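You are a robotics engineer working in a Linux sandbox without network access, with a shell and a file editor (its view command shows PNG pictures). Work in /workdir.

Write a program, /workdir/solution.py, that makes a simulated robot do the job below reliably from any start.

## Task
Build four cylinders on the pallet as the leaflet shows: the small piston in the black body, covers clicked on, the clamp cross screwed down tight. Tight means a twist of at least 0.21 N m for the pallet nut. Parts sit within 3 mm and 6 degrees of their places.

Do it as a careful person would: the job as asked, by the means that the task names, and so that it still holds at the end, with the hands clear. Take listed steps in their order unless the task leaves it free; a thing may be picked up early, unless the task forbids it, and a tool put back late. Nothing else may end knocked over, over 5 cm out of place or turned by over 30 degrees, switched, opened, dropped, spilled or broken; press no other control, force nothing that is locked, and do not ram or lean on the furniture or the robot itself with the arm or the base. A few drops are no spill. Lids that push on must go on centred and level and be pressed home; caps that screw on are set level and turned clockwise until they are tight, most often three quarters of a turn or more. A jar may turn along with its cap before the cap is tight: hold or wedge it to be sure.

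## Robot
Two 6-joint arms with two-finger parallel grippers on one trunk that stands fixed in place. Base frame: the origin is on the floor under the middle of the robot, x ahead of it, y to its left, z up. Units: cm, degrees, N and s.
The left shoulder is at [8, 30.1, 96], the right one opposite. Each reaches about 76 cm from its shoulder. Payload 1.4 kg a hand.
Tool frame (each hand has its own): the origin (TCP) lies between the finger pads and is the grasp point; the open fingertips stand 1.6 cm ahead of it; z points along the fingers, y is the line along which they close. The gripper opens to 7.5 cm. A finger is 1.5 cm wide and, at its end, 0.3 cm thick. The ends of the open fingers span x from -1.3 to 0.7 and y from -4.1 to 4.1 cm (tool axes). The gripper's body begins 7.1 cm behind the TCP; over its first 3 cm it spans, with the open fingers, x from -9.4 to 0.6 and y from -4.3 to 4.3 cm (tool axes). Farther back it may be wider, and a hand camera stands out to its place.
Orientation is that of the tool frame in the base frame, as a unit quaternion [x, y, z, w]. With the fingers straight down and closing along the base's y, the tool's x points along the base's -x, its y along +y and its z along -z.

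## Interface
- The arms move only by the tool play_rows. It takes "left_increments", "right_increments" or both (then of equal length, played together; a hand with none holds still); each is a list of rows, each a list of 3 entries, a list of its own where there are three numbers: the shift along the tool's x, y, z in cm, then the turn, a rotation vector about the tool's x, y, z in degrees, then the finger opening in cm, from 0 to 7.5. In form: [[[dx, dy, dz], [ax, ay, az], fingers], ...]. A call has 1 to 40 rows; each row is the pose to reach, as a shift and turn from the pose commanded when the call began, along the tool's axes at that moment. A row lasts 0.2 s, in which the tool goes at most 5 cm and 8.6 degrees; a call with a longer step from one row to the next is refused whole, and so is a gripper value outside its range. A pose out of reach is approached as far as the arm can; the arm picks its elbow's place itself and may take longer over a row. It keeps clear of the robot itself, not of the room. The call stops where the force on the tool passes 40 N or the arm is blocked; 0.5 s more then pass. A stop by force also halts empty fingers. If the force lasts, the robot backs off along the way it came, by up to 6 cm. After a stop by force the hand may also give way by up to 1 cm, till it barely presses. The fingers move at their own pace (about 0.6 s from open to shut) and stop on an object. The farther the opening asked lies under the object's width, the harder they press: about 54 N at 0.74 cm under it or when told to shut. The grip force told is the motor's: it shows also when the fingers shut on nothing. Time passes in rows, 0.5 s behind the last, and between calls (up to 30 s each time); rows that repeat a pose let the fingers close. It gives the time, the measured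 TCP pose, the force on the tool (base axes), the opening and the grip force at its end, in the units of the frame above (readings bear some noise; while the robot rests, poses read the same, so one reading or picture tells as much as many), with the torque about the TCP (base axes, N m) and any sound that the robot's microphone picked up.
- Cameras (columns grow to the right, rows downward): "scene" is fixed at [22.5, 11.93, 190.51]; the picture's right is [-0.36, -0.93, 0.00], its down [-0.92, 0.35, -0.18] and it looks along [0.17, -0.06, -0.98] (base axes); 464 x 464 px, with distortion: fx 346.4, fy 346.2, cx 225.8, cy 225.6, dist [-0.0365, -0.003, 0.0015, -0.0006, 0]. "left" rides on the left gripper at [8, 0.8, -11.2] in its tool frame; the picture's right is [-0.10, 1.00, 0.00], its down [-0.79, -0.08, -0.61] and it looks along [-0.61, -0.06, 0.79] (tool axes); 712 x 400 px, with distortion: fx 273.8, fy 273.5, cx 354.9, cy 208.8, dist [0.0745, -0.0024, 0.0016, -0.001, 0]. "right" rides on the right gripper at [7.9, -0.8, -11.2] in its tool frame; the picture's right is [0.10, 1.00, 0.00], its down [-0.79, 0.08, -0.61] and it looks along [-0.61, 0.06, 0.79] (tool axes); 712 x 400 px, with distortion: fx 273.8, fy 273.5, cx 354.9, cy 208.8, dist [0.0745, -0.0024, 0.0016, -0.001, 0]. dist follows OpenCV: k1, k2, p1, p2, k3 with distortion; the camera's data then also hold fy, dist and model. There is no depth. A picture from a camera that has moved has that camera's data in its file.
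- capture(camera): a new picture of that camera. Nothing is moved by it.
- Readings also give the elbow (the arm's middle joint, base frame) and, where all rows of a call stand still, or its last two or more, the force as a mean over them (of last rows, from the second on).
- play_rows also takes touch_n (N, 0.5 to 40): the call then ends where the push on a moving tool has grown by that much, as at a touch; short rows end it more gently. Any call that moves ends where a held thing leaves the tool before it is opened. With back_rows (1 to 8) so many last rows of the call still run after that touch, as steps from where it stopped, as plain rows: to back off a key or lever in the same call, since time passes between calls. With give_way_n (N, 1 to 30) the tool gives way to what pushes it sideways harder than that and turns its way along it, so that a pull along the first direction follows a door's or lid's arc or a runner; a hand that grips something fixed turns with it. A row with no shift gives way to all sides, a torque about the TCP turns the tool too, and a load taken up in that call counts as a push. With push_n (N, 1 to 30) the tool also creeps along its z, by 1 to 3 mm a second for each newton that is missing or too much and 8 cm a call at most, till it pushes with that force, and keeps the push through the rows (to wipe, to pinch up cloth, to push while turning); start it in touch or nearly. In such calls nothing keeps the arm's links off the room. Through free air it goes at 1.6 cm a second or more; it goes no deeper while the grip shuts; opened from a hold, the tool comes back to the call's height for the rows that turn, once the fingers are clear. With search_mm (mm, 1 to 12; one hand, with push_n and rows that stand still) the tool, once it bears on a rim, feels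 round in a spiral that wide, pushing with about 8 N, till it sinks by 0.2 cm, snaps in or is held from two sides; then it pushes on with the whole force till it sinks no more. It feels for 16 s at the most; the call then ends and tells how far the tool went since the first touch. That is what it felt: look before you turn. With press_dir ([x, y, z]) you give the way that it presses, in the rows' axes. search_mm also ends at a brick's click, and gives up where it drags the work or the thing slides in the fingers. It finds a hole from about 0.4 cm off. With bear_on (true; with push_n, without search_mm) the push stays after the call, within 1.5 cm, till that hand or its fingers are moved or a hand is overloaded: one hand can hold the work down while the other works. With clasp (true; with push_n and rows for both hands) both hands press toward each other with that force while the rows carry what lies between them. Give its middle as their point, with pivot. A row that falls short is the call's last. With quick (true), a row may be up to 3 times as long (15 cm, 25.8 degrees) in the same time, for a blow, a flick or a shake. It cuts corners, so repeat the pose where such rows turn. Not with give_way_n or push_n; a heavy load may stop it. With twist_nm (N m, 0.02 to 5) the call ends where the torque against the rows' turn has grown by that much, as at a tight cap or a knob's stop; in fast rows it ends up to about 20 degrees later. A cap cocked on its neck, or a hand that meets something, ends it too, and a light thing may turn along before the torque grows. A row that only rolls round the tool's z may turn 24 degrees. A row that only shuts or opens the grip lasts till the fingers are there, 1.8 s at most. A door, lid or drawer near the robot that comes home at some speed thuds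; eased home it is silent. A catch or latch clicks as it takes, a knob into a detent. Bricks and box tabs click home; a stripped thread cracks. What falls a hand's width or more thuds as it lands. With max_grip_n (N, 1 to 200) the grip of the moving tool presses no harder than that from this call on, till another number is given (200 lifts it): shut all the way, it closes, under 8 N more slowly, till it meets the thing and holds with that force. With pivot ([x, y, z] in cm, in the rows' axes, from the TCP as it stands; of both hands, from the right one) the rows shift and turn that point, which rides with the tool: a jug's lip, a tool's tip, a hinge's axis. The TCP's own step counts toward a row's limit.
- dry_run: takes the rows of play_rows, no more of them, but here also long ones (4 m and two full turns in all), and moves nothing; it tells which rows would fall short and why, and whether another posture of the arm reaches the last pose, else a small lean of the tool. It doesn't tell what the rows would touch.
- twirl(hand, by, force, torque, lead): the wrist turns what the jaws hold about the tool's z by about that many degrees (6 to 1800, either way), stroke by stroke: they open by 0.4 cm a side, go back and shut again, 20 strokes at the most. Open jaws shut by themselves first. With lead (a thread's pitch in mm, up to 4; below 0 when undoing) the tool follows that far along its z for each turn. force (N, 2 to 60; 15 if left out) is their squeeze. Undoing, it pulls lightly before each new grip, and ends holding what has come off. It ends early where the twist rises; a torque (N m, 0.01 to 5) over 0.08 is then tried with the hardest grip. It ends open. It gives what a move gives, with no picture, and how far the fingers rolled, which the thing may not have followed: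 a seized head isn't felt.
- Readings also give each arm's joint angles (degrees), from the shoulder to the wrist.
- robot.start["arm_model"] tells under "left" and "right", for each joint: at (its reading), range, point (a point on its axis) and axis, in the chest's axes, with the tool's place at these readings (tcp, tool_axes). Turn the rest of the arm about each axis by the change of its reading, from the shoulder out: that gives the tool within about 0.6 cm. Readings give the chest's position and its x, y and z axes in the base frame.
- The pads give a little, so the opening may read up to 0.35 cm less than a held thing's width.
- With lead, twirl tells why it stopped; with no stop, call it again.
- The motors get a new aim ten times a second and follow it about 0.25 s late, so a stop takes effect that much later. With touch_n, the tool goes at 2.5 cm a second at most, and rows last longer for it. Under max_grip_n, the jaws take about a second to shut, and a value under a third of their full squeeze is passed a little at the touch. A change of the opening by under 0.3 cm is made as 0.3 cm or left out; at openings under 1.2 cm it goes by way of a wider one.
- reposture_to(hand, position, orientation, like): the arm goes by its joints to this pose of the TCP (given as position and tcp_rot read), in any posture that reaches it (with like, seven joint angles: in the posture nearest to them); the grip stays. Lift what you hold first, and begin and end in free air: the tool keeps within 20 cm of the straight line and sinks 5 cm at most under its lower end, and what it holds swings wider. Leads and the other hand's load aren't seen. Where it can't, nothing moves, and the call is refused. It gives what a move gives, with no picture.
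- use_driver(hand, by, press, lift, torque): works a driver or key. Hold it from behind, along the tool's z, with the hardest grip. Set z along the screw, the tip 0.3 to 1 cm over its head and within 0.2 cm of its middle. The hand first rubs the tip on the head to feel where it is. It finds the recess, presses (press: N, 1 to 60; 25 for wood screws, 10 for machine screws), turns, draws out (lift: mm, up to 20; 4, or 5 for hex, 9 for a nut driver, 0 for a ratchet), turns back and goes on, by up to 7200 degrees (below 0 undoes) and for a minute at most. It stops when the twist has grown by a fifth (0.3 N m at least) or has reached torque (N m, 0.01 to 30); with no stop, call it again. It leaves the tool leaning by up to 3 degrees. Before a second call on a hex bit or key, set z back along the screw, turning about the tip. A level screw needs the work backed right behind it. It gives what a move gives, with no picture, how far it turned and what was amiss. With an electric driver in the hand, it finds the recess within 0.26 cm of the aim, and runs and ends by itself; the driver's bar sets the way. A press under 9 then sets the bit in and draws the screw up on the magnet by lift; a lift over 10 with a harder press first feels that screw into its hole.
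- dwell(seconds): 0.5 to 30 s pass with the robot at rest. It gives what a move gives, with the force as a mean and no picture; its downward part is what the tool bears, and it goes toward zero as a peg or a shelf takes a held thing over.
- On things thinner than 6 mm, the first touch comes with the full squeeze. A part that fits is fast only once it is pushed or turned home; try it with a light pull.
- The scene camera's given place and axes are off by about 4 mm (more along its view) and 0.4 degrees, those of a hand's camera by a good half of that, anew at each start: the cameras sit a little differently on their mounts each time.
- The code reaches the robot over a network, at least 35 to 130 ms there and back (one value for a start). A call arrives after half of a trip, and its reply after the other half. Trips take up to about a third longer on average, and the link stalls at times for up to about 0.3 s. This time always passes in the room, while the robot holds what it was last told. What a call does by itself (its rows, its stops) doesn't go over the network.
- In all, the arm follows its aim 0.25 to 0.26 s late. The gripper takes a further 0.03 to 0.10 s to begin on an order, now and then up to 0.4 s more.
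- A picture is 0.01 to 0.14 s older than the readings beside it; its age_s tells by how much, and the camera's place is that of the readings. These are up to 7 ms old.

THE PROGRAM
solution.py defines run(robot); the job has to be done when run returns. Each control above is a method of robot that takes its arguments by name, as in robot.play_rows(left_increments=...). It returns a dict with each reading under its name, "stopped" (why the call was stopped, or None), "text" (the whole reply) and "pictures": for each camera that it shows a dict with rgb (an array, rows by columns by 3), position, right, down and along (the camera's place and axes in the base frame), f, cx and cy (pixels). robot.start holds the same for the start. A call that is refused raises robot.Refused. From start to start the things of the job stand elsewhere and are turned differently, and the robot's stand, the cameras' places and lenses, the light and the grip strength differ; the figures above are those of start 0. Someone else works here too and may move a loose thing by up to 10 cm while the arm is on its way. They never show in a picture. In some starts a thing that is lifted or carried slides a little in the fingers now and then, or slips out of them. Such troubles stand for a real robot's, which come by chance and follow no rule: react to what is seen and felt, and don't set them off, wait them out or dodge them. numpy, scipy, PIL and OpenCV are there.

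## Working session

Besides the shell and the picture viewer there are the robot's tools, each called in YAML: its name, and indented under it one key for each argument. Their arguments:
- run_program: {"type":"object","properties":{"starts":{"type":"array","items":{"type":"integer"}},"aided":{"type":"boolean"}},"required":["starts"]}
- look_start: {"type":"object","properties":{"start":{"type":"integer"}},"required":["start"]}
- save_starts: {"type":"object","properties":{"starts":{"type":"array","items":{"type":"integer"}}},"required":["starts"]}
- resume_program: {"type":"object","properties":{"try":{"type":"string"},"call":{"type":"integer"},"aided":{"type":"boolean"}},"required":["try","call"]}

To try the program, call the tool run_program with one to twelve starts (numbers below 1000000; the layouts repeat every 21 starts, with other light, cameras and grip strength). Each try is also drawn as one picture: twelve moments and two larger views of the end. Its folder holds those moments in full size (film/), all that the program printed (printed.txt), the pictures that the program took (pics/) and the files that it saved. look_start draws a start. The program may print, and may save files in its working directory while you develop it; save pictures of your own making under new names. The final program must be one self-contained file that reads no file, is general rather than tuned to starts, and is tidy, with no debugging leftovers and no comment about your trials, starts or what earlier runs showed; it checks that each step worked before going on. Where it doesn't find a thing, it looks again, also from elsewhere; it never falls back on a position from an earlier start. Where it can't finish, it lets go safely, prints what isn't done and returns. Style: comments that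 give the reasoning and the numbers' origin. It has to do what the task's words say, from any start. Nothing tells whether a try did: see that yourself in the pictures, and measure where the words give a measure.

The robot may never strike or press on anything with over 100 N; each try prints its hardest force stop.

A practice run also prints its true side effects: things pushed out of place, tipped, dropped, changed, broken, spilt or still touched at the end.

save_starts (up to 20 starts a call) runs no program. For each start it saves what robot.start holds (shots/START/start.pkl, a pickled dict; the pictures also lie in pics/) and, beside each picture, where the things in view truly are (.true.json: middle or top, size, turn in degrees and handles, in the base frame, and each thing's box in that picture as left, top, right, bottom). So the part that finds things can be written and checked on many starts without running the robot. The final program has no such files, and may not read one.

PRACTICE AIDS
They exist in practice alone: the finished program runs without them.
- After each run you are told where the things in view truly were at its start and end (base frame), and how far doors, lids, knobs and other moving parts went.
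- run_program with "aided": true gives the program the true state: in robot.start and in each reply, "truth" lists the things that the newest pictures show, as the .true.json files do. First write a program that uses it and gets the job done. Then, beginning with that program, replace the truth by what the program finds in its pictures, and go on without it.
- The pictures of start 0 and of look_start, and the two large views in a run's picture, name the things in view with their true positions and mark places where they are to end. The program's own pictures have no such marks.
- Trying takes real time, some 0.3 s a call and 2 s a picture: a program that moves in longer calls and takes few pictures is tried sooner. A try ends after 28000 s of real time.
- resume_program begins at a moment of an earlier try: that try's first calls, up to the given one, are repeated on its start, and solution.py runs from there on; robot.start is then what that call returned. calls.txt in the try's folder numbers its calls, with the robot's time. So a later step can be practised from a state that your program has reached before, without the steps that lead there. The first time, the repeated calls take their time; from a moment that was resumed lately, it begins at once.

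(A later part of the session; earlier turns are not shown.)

run_program:
  starts: [31,28,34,13]
  aided: true

```text
start 31: the program ran to its end; ended at 589 s after 452 calls; force stops 2, the hardest at 40 N; side effects: none; picture: runs/017_start31/film.png
truly, at the start (base frame, cm): cylinder pallet middle [70.5, 33.0, 78.0], turned -17.0 degrees; cylinder body middle [34.4, 8.7, 75.6], turned -46.0 degrees; large piston middle [67.0, -1.0, 76.3], turned 6.0 degrees; return spring middle [63.9, -36.5, 74.8], turned -4.0 degrees; cylinder body middle [42.8, -2.0, 75.6], turned 53.0 degrees; small piston middle [50.3, -20.0, 76.3], turned 29.0 degrees; return spring middle [48.7, -36.0, 74.8], turned 88.0 degrees; cylinder body middle [37.1, 21.1, 75.6], turned -83.0 degrees; large piston middle [39.9, -38.5, 76.3], turned -34.0 degrees; return spring middle [31.5, -11.7, 74.8], turned 162.0 degrees; cylinder body middle [60.9, 18.6, 75.6], turned -39.0 degrees; large piston middle [48.5, -42.5, 76.3], turned 25.0 degrees; return spring middle [38.0, -22.1, 74.8], turned -165.0 degrees; clamp cross middle [62.3, -23.4, 75.1], turned -63.0 degrees; cylinder cover middle [53.6, 21.4, 74.7], turned 101.0 degrees; cylinder cover middle [36.5, -29.1, 74.7], turned 59.0 degrees
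truly, at the end (base frame, cm): cylinder pallet middle [56.5, -3.0, 79.0], turned -90.0 degrees; cylinder body middle [59.9, 0.4, 77.4], turned -56.0 degrees; large piston middle [67.0, -1.0, 76.3], turned 6.0 degrees; return spring middle [63.9, -36.5, 74.8], turned -4.0 degrees; cylinder body middle [59.9, -6.4, 77.4], turned -171.0 degrees; small piston middle [50.3, -20.0, 76.3], turned 29.0 degrees; return spring middle [48.7, -36.0, 74.8], turned 88.0 degrees; cylinder body middle [53.0, 0.4, 77.4], turned -114.0 degrees; large piston middle [39.9, -38.5, 76.3], turned -34.0 degrees; return spring middle [31.5, -11.7, 74.8], turned 162.0 degrees; cylinder body middle [53.0, -6.4, 77.4], turned 54.0 degrees; large piston middle [48.5, -42.5, 76.3], turned 25.0 degrees; return spring middle [38.0, -22.1, 74.8], turned -165.0 degrees; clamp cross middle [62.3, -23.4, 75.1], turned -63.0 degrees; cylinder cover middle [53.8, 21.2, 74.7], turned 99.0 degrees; cylinder cover middle [36.5, -29.1, 74.7], turned 59.0 degrees
Stopped, since SHORT RUN OK.  Not done: the pistons, the springs, the covers clicked on, the clamp cross, the nut screwed tight.
real 770 cpu 99

start 28: the program ran to its end; ended at 198 s after 147 calls; force stops 0; side effects: none; picture: runs/017_start28/film.png
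truly, at the start (base frame, cm): cylinder pallet middle [56.6, 42.2, 78.0], turned -127.0 degrees; cylinder body middle [31.7, 29.3, 75.6], turned 3.0 degrees; large piston middle [59.5, 18.9, 76.3], turned 126.0 degrees; return spring middle [34.1, -29.1, 74.8], turned 52.0 degrees; cylinder body middle [34.4, 2.1, 75.6], turned -156.0 degrees; small piston middle [35.7, -22.1, 76.3], turned -52.0 degrees; return spring middle [38.7, 10.2, 74.8], turned 67.0 degrees; cylinder body middle [40.7, 34.7, 75.6], turned -87.0 degrees; large piston middle [38.9, -6.4, 76.3], turned 121.0 degrees; return spring middle [51.5, -24.9, 74.8], turned -20.0 degrees; cylinder body middle [42.9, 23.2, 75.6], turned -78.0 degrees; large piston middle [49.1, -17.6, 76.3], turned 101.0 degrees; return spring middle [29.2, -17.3, 74.8], turned 170.0 degrees; clamp cross middle [58.6, -12.2, 75.1], turned 164.0 degrees; cylinder cover middle [42.0, 45.9, 74.7], turned -47.0 degrees; cylinder cover middle [30.0, 22.8, 74.7], turned 149.0 degrees
truly, at the end (base frame, cm): cylinder pallet middle [51.5, 7.0, 79.0], turned -90.0 degrees; cylinder body middle [48.5, 9.5, 78.2], turned 27.0 degrees; large piston middle [61.6, 21.8, 74.9], turned 23.0 degrees; return spring middle [34.1, -29.1, 74.8], turned 52.0 degrees; cylinder body middle [54.8, 3.6, 77.4], turned -159.0 degrees; small piston middle [35.7, -22.1, 76.3], turned -52.0 degrees; return spring middle [38.7, 10.2, 74.8], turned 67.0 degrees; cylinder body middle [40.7, 34.7, 75.6], turned -87.0 degrees; large piston middle [38.9, -6.4, 76.3], turned 121.0 degrees; return spring middle [51.5, -24.9, 74.8], turned -20.0 degrees; cylinder body middle [54.9, 10.3, 77.4], turned -48.0 degrees; large piston middle [49.1, -17.6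, 76.3], turned 101.0 degrees; clamp cross middle [58.6, -12.2, 75.1], turned 164.0 degrees; cylinder cover middle [42.0, 45.9, 74.7], turned -47.0 degrees; cylinder cover middle [30.0, 22.8, 74.7], turned 149.0 degrees; cylinder cover middle [60.3, 27.0, 74.7], turned 29.0 degrees
Stopped, since no red body is within reach.  Not done: the bodies in their rings, the pistons, the springs, the covers clicked on, the clamp cross, the nut screwed tight.
real 272 cpu 42

start 34: the program ran to its end; ended at 290 s after 219 calls; force stops 0; side effects: none; picture: runs/017_start34/film.png
truly, at the start (base frame, cm): cylinder pallet middle [52.6, 34.4, 78.0], turned 154.0 degrees; cylinder body middle [29.2, 36.2, 75.6], turned -128.0 degrees; large piston middle [32.3, -33.4, 76.3], turned -7.0 degrees; return spring middle [57.4, -40.3, 74.8], turned -80.0 degrees; cylinder body middle [58.0, 7.1, 75.6], turned -97.0 degrees; small piston middle [41.0, -17.1, 76.3], turned -144.0 degrees; return spring middle [24.3, -12.2, 74.8], turned 124.0 degrees; cylinder body middle [35.8, 43.7, 75.6], turned 138.0 degrees; large piston middle [32.0, -3.1, 76.3], turned 159.0 degrees; return spring middle [29.7, -17.3, 74.8], turned -139.0 degrees; cylinder body middle [37.6, 23.9, 75.6], turned -60.0 degrees; large piston middle [29.2, -23.9, 76.3], turned 3.0 degrees; return spring middle [33.7, 8.2, 74.8], turned -161.0 degrees; clamp cross middle [55.5, -27.5, 75.1], turned -107.0 degrees; cylinder cover middle [22.2, 15.2, 74.7], turned -70.0 degrees; cylinder cover middle [52.9, -14.4, 74.7], turned -93.0 degrees
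truly, at the end (base frame, cm): cylinder pallet middle [46.5, 2.0, 79.0], turned -90.0 degrees; cylinder body middle [43.2, -1.4, 77.4], turned 98.0 degrees; large piston middle [32.3, -33.4, 76.3], turned -7.0 degrees; return spring middle [57.4, -40.3, 74.8], turned -80.0 degrees; cylinder body middle [49.9, -1.4, 77.4], turned -44.0 degrees; small piston middle [41.0, -17.1, 76.3], turned -144.0 degrees; return spring middle [24.3, -12.2, 74.8], turned 124.0 degrees; cylinder body middle [47.4, 10.5, 77.3], turned 79.0 degrees; large piston middle [32.0, -3.1, 76.3], turned 159.0 degrees; return spring middle [29.7, -17.3, 74.8], turned -139.0 degrees; cylinder body middle [50.0, 5.3, 77.4], turned -40.0 degrees; large piston middle [29.2, -23.9, 76.3], turned 3.0 degrees; return spring middle [33.7, 8.2, 74.8], turned -161.0 degrees; clamp cross middle [55.5, -27.5, 75.1], turned -107.0 degrees; cylinder cover middle [22.2, 15.2, 74.7], turned -70.0 degrees; cylinder cover middle [52.9, -14.4, 74.7], turned -93.0 degrees
Stopped, since no silver body is within reach.  Not done: the bodies in their rings, the pistons, the springs, the covers clicked on, the clamp cross, the nut screwed tight.
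real 375 cpu 41

start 13: the program ran to its end; ended at 454 s after 323 calls; force stops 0; side effects: none; picture: runs/017_start13/film.png
truly, at the start (base frame, cm): cylinder pallet middle [52.6, 34.4, 78.0], turned 154.0 degrees; cylinder body middle [29.2, 36.2, 75.6], turned -128.0 degrees; large piston middle [32.3, -33.4, 76.3], turned -7.0 degrees; return spring middle [57.4, -40.3, 74.8], turned -80.0 degrees; cylinder body middle [58.0, 7.1, 75.6], turned -97.0 degrees; small piston middle [41.0, -17.1, 76.3], turned -144.0 degrees; return spring middle [24.3, -12.2, 74.8], turned 124.0 degrees; cylinder body middle [35.8, 43.7, 75.6], turned 138.0 degrees; large piston middle [32.0, -3.1, 76.3], turned 159.0 degrees; return spring middle [29.7, -17.3, 74.8], turned -139.0 degrees; cylinder body middle [37.6, 23.9, 75.6], turned -60.0 degrees; large piston middle [29.2, -23.9, 76.3], turned 3.0 degrees; return spring middle [33.7, 8.2, 74.8], turned -161.0 degrees; clamp cross middle [55.5, -27.5, 75.1], turned -107.0 degrees; cylinder cover middle [22.2, 15.2, 74.7], turned -70.0 degrees; cylinder cover middle [52.9, -14.4, 74.7], turned -93.0 degrees
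truly, at the end (base frame, cm): cylinder pallet middle [46.5, 2.0, 79.0], turned -90.0 degrees; cylinder body middle [43.0, -1.4, 77.4], turned -163.0 degrees; large piston middle [32.3, -33.4, 76.3], turned -7.0 degrees; return spring middle [57.4, -40.3, 74.8], turned -80.0 degrees; cylinder body middle [49.9, -1.4, 77.4], turned 109.0 degrees; small piston middle [41.0, -17.1, 76.3], turned -144.0 degrees; return spring middle [24.3, -12.2, 74.8], turned 124.0 degrees; cylinder body middle [43.0, 5.4, 77.4], turned 66.0 degrees; large piston middle [32.0, -3.1, 76.3], turned 159.0 degrees; return spring middle [29.7, -17.3, 74.8], turned -139.0 degrees; cylinder body middle [49.9, 5.4, 77.4], turned -32.0 degrees; large piston middle [29.2, -23.9, 76.3], turned 3.0 degrees; return spring middle [33.7, 8.2, 74.8], turned -161.0 degrees; clamp cross middle [55.5, -27.5, 75.1], turned -107.0 degrees; cylinder cover middle [22.2, 15.2, 74.7], turned -70.0 degrees; cylinder cover middle [52.9, -14.4, 74.7], turned -93.0 degrees
Stopped, since SHORT RUN OK.  Not done: the pistons, the springs, the covers clicked on, the clamp cross, the nut screwed tight.
real 610 cpu 76
```

```bash
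cd /workdir && ls && wc -l src/* && cat build.sh && ls runs | tail -20
```

```text
__pycache__
build.sh
dev.py
dev_tail.py
ex_base.py
old
pics
runs
shots
solution.py
src
start0
tmp
     9 src/s00_head.py
    75 src/s10_geom.py
   122 src/s20_shape.py
   180 src/s30_parts.py
   199 src/s40_fit.py
    58 src/s45_hand.py
    95 src/s50_kin.py
   155 src/s55_find.py
   338 src/s60_world.py
    68 src/s65_room.py
   205 src/s70_arm.py
   279 src/s75_plan.py
   593 src/s80_job.py
  2376 total
#!/bin/bash
# build.sh [extra file]: the development build; "final": without the harness
cd /workdir
if [ "$1" = final ]; then cat src/s*.py | grep -v '^ *note(' > solution.py; else cat src/s*.py $1 dev_tail.py > solution.py; fi
python -m py_compile solution.py && wc -l solution.py
016_start26
016_start28
016_start30
016_start31
016_start34
016_start35
016_start36
016_start37
016_start38
016_start39
016_start40
016_start41
017_start13
017_start28
017_start31
017_start34
sol012.py
sol014.py
sol016.py
sol017.py
```

```bash
cd /workdir && cat src/s80_job.py
```

```text
# ---------------------------------------------------------------- the job


def note(*words):
    pass


class Seat:
    """Where a part belongs: over a point of another thing.  Heights are those of its underside in that thing's frame:
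    at home, where it first meets something on the way down, and where the fingers let it go.  From up to slack above
    that, it falls or is pressed the rest of the way."""

    def __init__(self, kind, parent, spot, home, entry, release=None, slack=0.3):
        self.kind, self.parent, self.spot, self.slack = kind, parent, spot, slack
        self.home, self.entry, self.release = home, entry, home if release is None else release
        self.thing = None

    def at(self, height):
        return self.parent.at @ pose((*self.spot, height))

    def holds(self, at):
        """Whether a part at this pose has found the way in, so that pressing would bring it home."""
        askew = abs(wrap(yaw_of(at) - yaw_of(self.parent.at), self.kind.period)) if self.kind.period else 0
        return norm((at - self.at(0))[:2, 3]) < 0.4 and at[2, 3] < self.at(self.entry)[2, 3] + 0.2 and lean_of(at) < 20 and askew < 5


class Job:
    # Where each hand looks from: the bearing (outward) and distance from its arm's root, the height, the yaw off that
    # bearing and the tilt.  The first views show the base plate, and the postures differ enough to tell the errors.
    OUTLOOKS = ((-25, 47, 92, -25, 15), (-38, 41, 95, 0, 5), (-48, 32, 95, 25, -8), (-12, 27, 95, 0, -12),
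                (22, 33, 95, 10, 0), (3, 45, 95, 0, 12))
    PARK = (25, 30, 97, 0, 0)

    def __init__(self, robot):
        self.world = World()
        self.arms = [Arm(robot, self.world, name) for name in ("left", "right")]
        self.planner = Planner(self.world, self.arms)
        self.parked, self.drawn = set(), []
        self.to_do = ["the pallet on the pins", "the bodies in their rings", "the pistons", "the springs", "the covers clicked on",
                      "the clamp cross", "the nut screwed tight"]

    @staticmethod
    def outlook(arm, bearing, distance, height, yaw, tilt):
        place = root_of(arm.side) * [1, 1, 0] + turn(UP * arm.side * bearing)[:, 0] * distance + UP * height
        return pose(place, orient(arm.side * (bearing + yaw), tilt))

    def park(self, arm):
        if arm not in self.parked:
            arm.travel(self.outlook(arm, *self.PARK), self.planner.room())
            self.parked.add(arm)

    def travel(self, arm, goal, opening=None):
        """Only one arm works at a time; the other waits at its own side."""
        self.park(self.arms[arm is self.arms[0]])
        self.parked.discard(arm)
        arm.travel(goal, self.planner.room(), opening)

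    def working(self):
        return min(self.arms, key=lambda arm: arm in self.parked)

    def survey(self):
        """Finds each camera's place on its hand, the base plate, the arms' errors and the parts."""
        world = self.world
        # The hands start high above the bench, but one may be in the other's way.
        for arm in self.arms:
            arm.play(line(arm.aim, self.outlook(arm, *self.PARK), 4.6))
        for askew in (0, -12, 12):
            shots = [(arm.eye, *shot) for arm in self.arms for shot in self.sweep(arm, askew)]
            # All else is measured against the base plate, so a picture that shows it comes first.
            for k, shot in enumerate(shots):
                for base in world.discover(world.open_view(*shot), [BASE])[:1]:
                    base.placed, votes = True, 0
                    for view in (world.open_view(*shot) for shot in shots[k:] + shots[:k]):
                        world.learn(view)
                        votes += world.judge_pins(view, base) if base in view.poses and view.shows(base) else 0
                        new = world.discover(view, KINDS[1:])
                        note("new", votes, [(t.kind.name, t.at[:2, 3]) for t in new])
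                    base.at = base.at @ upright(0, 0, 0, 0 if votes > 0 else 180)
                    note("counts", [(k.name, len(self.world.all_of(k))) for k in KINDS if len(self.world.all_of(k)) != k.count])
                    return
        raise Hopeless("the base plate isn't to be seen")

    def sweep(self, arm, askew):
        """One hand's round of pictures, each with its reading.  They also tell where its camera sits."""
        shots = []
        for bearing, *rest in self.OUTLOOKS:
            rows = line(arm.aim, self.outlook(arm, bearing + askew, *rest), 4.6)
            arm.play(rows + rows[-1:])
            shots.append(arm.picture())
        arm.play(line(arm.aim, self.outlook(arm, *self.PARK), 4.6))
        self.parked.add(arm)
        arm.eye.mount, share = fit_mount([Picture(data) for data, _ in shots], arm.eye.given_mount, arm.width)
        note("mount", step_of(arm.eye.given_mount @ inv(arm.eye.mount)), share)
        return shots

    def look(self, arm, scatter=None):
        """A picture from where the hand is.  What isn't where it was, or is still missing, is looked for in it."""
        view = arm.look(scatter)
        kinds = [kind for kind in KINDS if sum(not t.misses for t in self.world.all_of(kind)) < kind.count and kind not in self.world.dropped]
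        if kinds:
            new = self.world.discover(view, kinds)
            note("looked for", [k.name for k in kinds], "new", [(t.kind.name, t.at[:2, 3]) for t in new])
        return view

    def look_at(self, place, yaw=0, scatter=None):
        """A picture of a place on the bench, taken from 15 cm before it by the nearer arm."""
        arm = min(self.arms, key=lambda arm: norm((place[:2] - root_of(arm.side)[:2])) - 6 * (arm not in self.parked))
        out = place[:2] - root_of(arm.side)[:2]
        bearing = np.degrees(np.arctan2(out[1], out[0]))
        distance = np.clip(norm(out) - 8, 26, 58)
        # The camera, 8 cm behind and 11 cm above the tool, looks 38 degrees farther ahead than the fingers point.
        tilt = np.clip(np.degrees(np.arctan2(norm(out) - distance + 8, 25)) - 30 + np.clip(distance - 42, 0, 20), -15, 30)
        at = self.outlook(arm, arm.side * bearing, distance, 89, 0, tilt)
        spin = upright(*place[:2], 0, yaw) @ inv(upright(*place[:2], 0))
        self.travel(arm, arm.within_reach(spin @ at), 7.5)
        return self.look(arm, scatter)

    def free(self, kind):
        return [t for t in self.world.all_of(kind) if not (t.placed or t.misses)]

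    def outposts(self, kind, count, bench=()):
        """Places and yaws to look for a part: round where the last ones have gone from, and then again from other sides."""
        near = [place + by for place in self.world.gone.get(kind, [])[-count:] for by in ((0, 0), (-7, 7), (-7, -7), (8, 0))]
        return [(np.array(place, float), yaw) for yaw in (0, 35, -35) for place in near + list(bench)]

    def spot_fallen(self, view, kind, place, yaw, also=()):
        """The part that this view shows lying about, once a view from another side agrees; or None."""
        at = self.world.discover_fallen(view, kind, place, also)
        if at is None:
            return None
        note("FALLEN?", kind.name, at[:3, 3], "lean %.0f" % lean_of(at))
        thing = self.world.add(kind, at)
        self.world.lay(thing, at)
        for other in (40, -40) if yaw == 0 else (0, -yaw):
            view = self.look_at(at[:2, 3], other)
            if view.shows(thing) and view.shares[thing] > least_share(kind) + 0.1:
                note("FALLEN", kind.name, thing.at[:3, 3], "lean %.0f" % lean_of(thing.at), view.shares[thing], view.counts[thing])
                if not kind.fallen(thing.at):
                    self.world.put(thing, pose((*thing.at[:2, 3], TABLE_Z), thing.at[:3, :3]), 0.15)
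                return thing
        self.world.things = [t for t in self.world.things if t is not thing]
        return None

    def trace(self, seat=None):
        """Looks where the parts that have just fallen are.  Returns the one that has fallen into the seat, or None."""
        world, lucky = self.world, None
        while world.dropped:
            kind = world.dropped[-1]
            also = [seat.at(height) for height in {seat.home, seat.release}] if seat and seat.kind is kind else []
            for place, yaw in self.outposts(kind, 1):
                view = self.look_at(place, yaw)
                thing = self.spot_fallen(view, kind, place, yaw, also)
                if thing and also and seat.holds(thing.at):
                    world.put(thing, thing.at, 0.1)
                    thing.placed, lucky = True, thing
                if thing or world.discover(view, [kind]):
                    break
            world.dropped.pop()
        return lucky

    def find(self, kind):
        """Looks for a free part, standing or fallen, where one was last seen and then all over the bench."""
        for thing in [t for t in self.world.all_of(kind) if t.misses]:
            self.world.gone.setdefault(kind, []).append(thing.at[:2, 3])
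        for place, yaw in self.outposts(kind, 2, [(x, y) for y in (52, 32, 12, -8, -28, -48) for x in (30, 48, 66)]):
            view = self.look_at(place, yaw)
            if self.free(kind) or self.spot_fallen(view, kind, place, yaw):
                return
        raise Hopeless(f"no {kind.name} is to be seen")

    def choose(self, seat, askew):
        """The first hop for the free part of the right kind that is easiest to bring.  A fallen one comes first, since it
        may lie in the way."""
        kind, planner = seat.kind, self.planner
        if not self.free(kind):
            self.find(kind)
        goal, rise = seat.at(seat.release), seat.entry - seat.release + HOVER
        for fallen in (True, False):
            things = [thing for thing in self.free(kind) if kind.fallen(thing.at) == fallen]
            steady = [thing for thing in things if lean_of(thing.at) < 35]
            hop = cheapest(planner.plan(thing, goal, rise, False, askew) for thing in steady)
            if not (hop and hop.cost < HOP_COST + 2):
                hop = (cheapest(planner.plan(thing, goal, rise, True, askew) for thing in steady)
                       or cheapest(planner.turn_over(thing) for thing in things if fallen and not kind.period)
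                       or cheapest(map(planner.make_way, steady)))
            if hop:
                return hop
        raise Hopeless(f"no {kind.name} is within reach")

    def take(self, hop):
        """Takes the part up.  Returns False where it or its neighbours weren't where they had been seen."""
        thing, arm, kind, eye = hop.thing, hop.arm, hop.thing.kind, hop.arm.eye
        note("HOP", thing.kind.name, thing.at[:2, 3], arm.name, "cost %.1f" % hop.cost, "tilt %.0f" % (180 - lean_of(hop.axes)), "yaw %.0f" % (yaw_of(hop.axes) % 360 - 180), type(hop.grip).__name__, "lean %.0f to %.0f" % (lean_of(thing.at), lean_of(hop.goal)), hop.goal[:3, 3], hop.last)
        planned = thing.at

        def grip():
            return arm.within_reach(hop.grip.pose(thing.at, hop.axes), 51.55)

        def as_planned():
            view = self.look(arm)
            gap = self.planner.room_round(thing).clearance(grip(), hand_points(arm.width, eye.mount))
            note("gap", gap, "miss", (arm.tool() - grip())[:3, 3])
            return (view.shows(thing) and thing in self.world.things and thing.kind is kind and gap > 0.1
                    and norm((thing.at - planned)[:2, 3]) < 1.5)

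        self.world.stir(thing, 0.1)
        self.travel(arm, arm.within_reach(moved(grip(), UP * max(4.5, kind.height - hop.grip.height + 1.5))), kind.width + TAKE_GAP)
        if not as_planned():
            return False
        if arm.go(moved(grip(), UP * 0.5), 1.2):
            raise Trouble(f"the hand met something over the {kind.name}")
        arm.settle(grip(), 0.08, 0.08)
        if not as_planned():
            return False
        arm.settle(grip(), 0.1, 0.1)
        arm.grip(0)
        if not -0.5 < arm.width - kind.width < 0.2:
            arm.grip(kind.width + TAKE_GAP)
            thing.misses += 1
            return False
        # The fingers centre the part between them.
        hold = inv(arm.tool()) @ thing.at
        axis_at_pads = carry(hold, UP * (hop.grip.height + 0.7))
        note("taken", kind.name, "width", arm.width, "off", axis_at_pads)
        eye.load, eye.girth = thing, kind.width
        eye.taken = eye.hold = moved(hold, (0, -axis_at_pads[1], 0))
        arm.go(moved(arm.tool(), UP * 1.2), 0.6, learn=0)
        self.look(arm)
        return True

    def insert(self, arm, seat, yaw):
        """Lowers the part in the fingers onto its seat, turned to about that yaw."""
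        eye, kind = arm.eye, seat.kind
        outward = unit((seat.at(0)[:3, 3] - root_of(arm.side)) * [1, 1, 0])

        def aim(height):
            at = seat.at(height)
            return upright(*at[:3, 3] + offset, yaw + (wrap(yaw_of(at) - yaw, kind.period) if kind.period else 0)) @ inv(eye.hold)

        # On a rim the soft arm slides outward sooner than inward, so the first aim lies a little short.
        offset = -0.05 * outward
        self.travel(arm, arm.within_reach(aim(seat.entry + HOVER)))
        for along, across in ((-0.05, 0), (-0.05, 0), (-0.25, 0), (0.15, 0), (-0.05, 0.22), (-0.05, -0.22)):
            offset = along * outward + across * np.cross(UP, outward)
            self.line_up(arm, lambda above: aim(seat.entry + above))
            first = max(seat.entry - 0.6, seat.release)
            if self.lower(arm, aim, first, min(seat.slack, 0.3)):
                # From here on the part is guided.  Pulling it up again could lift what it sits in.
                if first > seat.release:
                    self.lower(arm, aim, seat.release, seat.slack)
                return
            arm.go(arm.within_reach(aim(seat.entry + HOVER + 0.3)), 0.8, learn=0)
        raise Trouble(f"the {kind.name} doesn't go in")

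    def line_up(self, arm, aim):
        """Comes down in steps to just over the seat, each step making up for what the last one missed.  Friction holds
        the joints back by the same amount only while they keep their direction, so a miss at the end means a new run."""
        for last_run in (False, False, True):
            self.look(arm)
            arm.go(aim(1.35), 0.5)
            arm.go(aim(0.9), 0.5)
            self.look(arm)
            arm.go(aim(0.55), 0.5, 0.7)
            arm.go(aim(0.22), 0.5, 0.6)
            miss = (arm.tool() - aim(0.22))[:3, 3]
            note("m4", miss)
            if norm(miss[:2]) < 0.13 or last_run:
                return
            arm.go(arm.within_reach(aim(HOVER + 0.3)), 0.8, learn=0)

    def lower(self, arm, aim, goal, slack):
        """Goes down till the part is within slack of the goal's height.  Returns False if it stays held up."""
        def above():
            return (arm.tool() - aim(goal))[2, 3]

        for attempt in range(3):
            if attempt == 2:
                # It may have slid down in the fingers, and be lower than it is thought to be.
                self.look(arm)
            if attempt and above() > slack:
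                note("wiggle", above())
                arm.wiggle(aim(goal + above()))
            stopped = arm.go(aim(goal - 0.05), 0.35, learn=0)
            note("down to", goal, (arm.tool() - aim(goal))[:3, 3])
            if stopped or above() < slack:
                return not stopped
        return False

    def let_go(self, arm):
        thing = arm.eye.load
        self.world.put(thing, arm.tool() @ arm.eye.hold, 0.1)
        arm.eye.load = None
        arm.grip(thing.kind.width + LEAVE_GAP)

    def press(self, thing, forces):
        """Presses on the part's top with both fingertips, harder and harder till it snaps.  Returns False if it can't."""
        opening, top = thing.kind.press
        posture = self.planner.press_posture(thing.at[:3, 3] + UP * top, opening, self.working())
        if not posture:
            return False
        arm, axes = posture
        snaps = arm.snaps

        def aim(above):
            return tip_pose(thing.at[:3, 3] + UP * (top + above), axes)

        note("PRESS", thing.kind.name, arm.name, "tilt %.0f" % (180 - lean_of(aim(0))))
        self.travel(arm, arm.within_reach(aim(HOVER + 0.6)), opening)
        self.look(arm, {thing: UNSEATED})
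        for above in (1.4, 0.8, 0.3):
            arm.go(aim(above), 0.5)
        arm.wiggle(aim(0))
        rest = arm.aim
        for force in forces:
            stopped = arm.play(line(arm.aim, arm.pushing(aim(-0.1), -UP * force), 0.9, 2.5))
            note("pressed", force, (arm.tool() - aim(0))[:3, 3])
            if arm.snaps > snaps or stopped:
                break
        if not arm.halted:
            arm.play(line(arm.aim, rest, 1.5))
        arm.rise(3.0)
        return True

    def snaps(self):
        return sum(arm.snaps for arm in self.arms)

    def seen_at(self, thing):
        """The part's pose as the hand over it sees it, or else from two other sides; None if it isn't there."""
        for yaw in (None, 30, -30):
            view = self.look_at(thing.at[:2, 3], yaw, {thing: UNSEATED}) if yaw else self.look(self.working(), {thing: UNSEATED})
            if thing.kind is SPRING:
                share, count, at = self.world.confirm(view, SPRING, thing.at, [thing])
                note("spring", share, count)
                if share >= least_share(SPRING) and count >= 3:
                    return thing.at
            elif thing in view.poses and view.shows(thing):
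                return view.poses[thing]
        return None

    def seated(self, thing, seat, snaps):
        """Looks whether the part that was let go sits at home, and presses it down while it doesn't."""
        kind = thing.kind
        for attempt in range(4):
            at = self.seen_at(thing)
            if at is None:
                note("NOT SEEN", kind.name)
                self.world.drop(thing)
                return False
            off = (at - seat.at(seat.home))[:3, 3]
            note("stands", kind.name, off, "lean %.1f" % lean_of(at))
            clicked = kind is not COVER or self.snaps() > snaps or attempt and off[2] < 0.1
            # The task allows 0.3 cm and 6 degrees; a picture tells them to 0.1 cm and a degree.
            if clicked and norm(off[:2]) < 0.25 and off[2] < 0.2 and lean_of(at) < 4:
                thing.at[2, 3] = seat.at(seat.home)[2, 3]
                return True
            if kind is NUT:
                raise Trouble(f"the nut sticks {off[2]:.1f} cm above the clamp cross")
            thing.at[2, 3] = max(at[2, 3], seat.at(seat.home)[2, 3])
            # Covers snap at 15 to 25 N; whatever else hangs needs only a nudge.
            if attempt == 3 or not seat.holds(at) or not self.press(thing, (12, 16, 20, 24, 28) if kind is COVER else (4 + 3 * attempt,)):
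                break
            if self.snaps() > snaps:
                thing.at[2, 3] = seat.at(seat.home)[2, 3]
        self.world.lay(thing, at)
        thing.placed = False
        return False

    def start_thread(self, arm):
        """Turns the nut up to 60 degrees in the grip that brought it, so that it can be let go."""
        arcs = [arm.tool() @ arm.eye.hold @ upright(0, 0, -0.15, -by) @ inv(arm.eye.hold) for by in np.arange(7.5, 61, 7.5)]
        stretch, spare = arm.strain(np.array(arcs))
        count = max(1, np.cumprod((stretch < 50.5) & (spare > 3)).sum())
        arm.play([arm.trimmed(arm.errors.read(arm.within_reach(at))) for at in arcs[:count]], twist_nm=0.15)

    def screw_down(self, nut, seat):
        """Turns the nut clockwise about the post, stroke by stroke, till it is tight."""
        arm, tilt, end, start = self.planner.strokes(seat.at(seat.home)[:3, 3])

        def yaw_now():
            return wrap(yaw_of(arm.tool()) + 180)

        def at(yaw, up=0.0):
            return Grip(NUT).pose(pose((*seat.at(0)[:2, 3], nut.at[2, 3] + up)), orient(yaw, tilt))

        def arc(yaws, up=0.0):
            return [arm.trimmed(arm.errors.read(at(yaw, up))) for yaw in yaws]

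        def steps(to, step):
            return np.linspace(yaw_now(), to, int(abs(to - yaw_now()) / step) + 2)[1:]

        note("strokes", arm.name, tilt, start, end)
        self.travel(arm, arm.within_reach(at(start, 3.0)), NUT.width + SWING_GAP)
        self.look(arm, {nut: UNSEATED})
        arm.go(at(start, 0.4), 0.8)
        idle, twists, turned = [], [], 0.0
        # The thread is 0.75 cm long at a pitch of 0.125 cm: six turns.
        while turned < 9 * 360:
            view = self.look(arm, {nut: UNSEATED})
            nut.at[2, 3] = view.poses.get(nut, nut.at)[2, 3]
            note("STROKE", "turned %.0f" % turned, "height %.2f" % (nut.at - seat.parent.at)[2, 3], idle[-1:])
            arm.settle(at(start), 0.12, 0.2, 3)
            arm.grip(0)
            if not -0.5 < arm.width - NUT.width < 0.2:
                raise Trouble("the fingers missed the nut")
            # The twist grows by 0.017 N m a degree once the nut bears, so the last bit is felt in small steps.
            if twists or arm.play(arc(steps(end, 7.5), -0.15), twist_nm=0.15):
                for _ in range(40):
                    if yaw_now() < end + 3 or np.mean(([0, 0] + twists)[-2:]) > TIGHT:
                        break
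                    arm.play(arc([yaw_now() - 4 - 6 * max(twists[-1:] + [0])]))
                    twists.append(arm.torque[2] - np.median(idle or [0.05]))
                    note("twist", yaw_now(), twists[-1])
            else:
                idle.append(arm.torque[2])
            stroke, tight = start - yaw_now(), np.mean(([0, 0] + twists)[-2:]) > TIGHT
            if twists:
                arm.play([arm.reading])
                twists = twists if twists[-1] > 0.1 else []
            arm.grip(NUT.width + SWING_GAP)
            turned += stroke
            nut.at[2, 3] = max(nut.at[2, 3] - 0.125 * stroke / 360, seat.at(seat.home)[2, 3])
            if tight:
                arm.rise(3.5)
                return
            arm.play(arc(np.r_[steps(start - 6, 8.0), start - 2, start, start]))
        raise Trouble("the nut doesn't get tight")

    def deliver(self, hop, seat):
        """Carries the part in the fingers to its seat and lets it go there."""
        thing, arm = hop.thing, hop.arm
        try:
            self.insert(arm, seat, yaw_of(hop.goal))
            if thing.kind is NUT:
                self.start_thread(arm)
        except Dropped:
            # If it was already on its way into the seat, it has most likely fallen in.
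            off = (arm.tool() @ arm.eye.hold - seat.at(seat.entry))[:3, 3]
            if norm(off[:2]) > 0.3 or off[2] > 0:
                raise
        self.let_go(arm)
        thing.placed = True
        self.world.stir(seat.parent, 0.03)
        if thing.kind not in (COVER, NUT):
            thing.at[2, 3] = seat.at(seat.home)[2, 3]
        arm.rise(3.5)

    def put_down(self, arm, at):
        """Leaves the part in the fingers at this pose.  One that leans will settle, and has to be looked for again."""
        thing = arm.eye.load

        def aim(above):
            return arm.within_reach(moved(at @ inv(arm.eye.hold), UP * above), 51.55)

        self.travel(arm, arm.within_reach(aim(HOVER)))
        self.look(arm)
        arm.go(aim(1.0), 0.5)
        arm.go(aim(0.4), 0.5, 0.7)
        if not self.lower(arm, aim, 0, 0.4):
            raise Trouble(f"something is under the {thing.kind.name}")
        self.let_go(arm)
        thing.at[2, 3] = at[2, 3]
        if thing.kind.fallen(at):
            self.world.drop(thing)
        arm.rise(3.5)
        self.look(arm)

    def recover(self, arm, origin):
        """Gets the hand empty after a trouble: a part that it still holds goes back where it came from."""
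        eye = arm.eye
        for _ in range(3):
            thing = eye.load
            try:
                if thing and arm.width < 0.4:
                    note("DROPPED", thing.kind.name, (arm.tool() @ eye.hold)[:3, 3])
                    thing.at, eye.load = arm.tool() @ eye.hold, None
                    self.world.drop(thing)
                elif thing and arm.width < eye.girth - 0.6:
                    # The pallet has slid so far that the fingers have caught its post by the thin end.
                    note("THREAD", arm.width)
                    eye.girth = arm.width
                    eye.taken = eye.hold = eye.hold @ pose(-UP * (SHOULDER + 0.7 - carry(inv(eye.hold), PAD)[2]))
                if eye.load:
                    arm.rise(3.0)
                    self.look(arm)
                    self.put_down(arm, origin)
                return
            except Trouble as trouble:
                note("RECOVER", trouble)
        if eye.load:
            # As a last resort it is set down on whatever is under it.
            thing = eye.load
            arm.go(moved(arm.tool(), UP * (TABLE_Z - thing.kind.lowest(arm.tool() @ eye.hold))), 0.5, touch_n=6)
            self.let_go(arm)
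            self.world.drop(thing)

    def carry_out(self, hop, seat=None):
        """One hop.  Whatever goes wrong in it, the hand is empty afterwards."""
        try:
            if self.take(hop):
                self.deliver(hop, seat) if hop.last else self.put_down(hop.arm, hop.goal)
        except Trouble:
            self.recover(self.working(), hop.thing.at)
            raise

    def bring(self, seat):
        """Brings a part to its seat.  After a failure, grips from another side are liked best."""
        thing, failures, snaps = None, 0, self.snaps()
        for _ in range(24):
            try:
                thing = self.trace(seat) or thing
                if not (thing in self.world.things and thing.placed):
                    hop = self.choose(seat, (0, 30, -30)[failures % 3])
                    thing = hop.thing
                    self.carry_out(hop, seat)
                if thing.placed and seat.kind is NUT:
                    self.screw_down(thing, seat)
                if thing.placed and self.seated(thing, seat, snaps):
                    seat.thing = thing
                    return
            except Trouble as trouble:
                note("FAILURE", trouble)
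                failures += 1
                if failures == 8 or isinstance(trouble, Hopeless):
                    raise
                self.draw_back()
        raise Trouble(f"the {seat.kind.name} doesn't stay in its place")

    def draw_back(self):
        """Opens the empty hand a little and lifts it off whatever it has met."""
        arm = self.working()
        if arm not in self.parked and arm.tool()[2, 3] < TABLE_Z + 12:
            arm.grip(arm.width + 0.6)
            arm.rise(3.0)

    def draw_in(self):
        """Brings those parts nearer that the growing work could put out of reach."""
        for _ in range(8):
            try:
                self.trace()
                room = self.planner.final_room()
                far = [t for kind in KINDS[2:] for t in self.free(kind) if self.drawn.count(t) < 2 and not kind.fallen(t.at)
                       and self.planner.least_cost(kind, t.at, room) > HOP_COST]
                hop = cheapest(map(self.planner.make_way, far))
                if not hop:
                    return
                self.drawn.append(hop.thing)
                self.carry_out(hop)
            except Trouble as trouble:
                note("FAILURE", trouble)
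                self.draw_back()

    def fill(self, seats):
        """The far seats come first, so that the hand needn't reach over what it has just placed."""
        self.draw_in()
        for seat in sorted(seats, key=lambda seat: -seat.at(0)[0, 3]):
            self.bring(seat)
        del self.to_do[0]
        return [seat.thing for seat in seats]

    def build(self):
        middle, rod_top = (0, 0), BORE_FLOOR + LARGE_PISTON.height
        [pallet] = self.fill([Seat(PALLET, self.world.all_of(BASE)[0], middle, BASE_TOP, 2.51)])
        bodies = self.fill([Seat(BODIES[stuff], pallet, spot, DECK, 1.56) for spot, stuff in NESTS])
        self.fill([Seat(SMALL_PISTON if body.kind is BODIES[BLACK] else LARGE_PISTON, body, middle, BORE_FLOOR, 2.8, slack=0.8) for body in bodies])
        self.fill([Seat(SPRING, body, middle, BORE_FLOOR + HEAD_TOP, rod_top, BODY_TOP) for body in bodies])
        self.fill([Seat(COVER, body, middle, BODY_TOP - PLUG, rod_top, BODY_TOP - 0.15) for body in bodies])
        self.fill([Seat(CROSS, pallet, middle, 4.9, POST_TOP)])
        self.fill([Seat(NUT, pallet, middle, 7.12, POST_TOP, 7.8, 0.2)])

    def retire(self):
        """Takes the hands away from the work, whatever has happened before."""
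        for step in (self.draw_back, *[lambda arm=arm: self.park(arm) for arm in self.arms]):
            try:
                step()
            except Trouble as trouble:
                print(f"A hand isn't back at its side, since {trouble}.")


# How far a part that was just let go may be from where it should be: cm and degrees.
UNSEATED = np.array([0.05, 0.05, 0.3, 1.5, 1.5, 0.3])
TIGHT = 0.36


def run(robot):
    job = Job(robot)
    try:
        job.survey()
        job.build()
        print("The four cylinders are built and clamped.")
    except Trouble as trouble:
        print(f"Stopped, since {trouble}.  Not done: {', '.join(job.to_do)}.")
        note("TROUBLE", trouble)
    job.retire()
```

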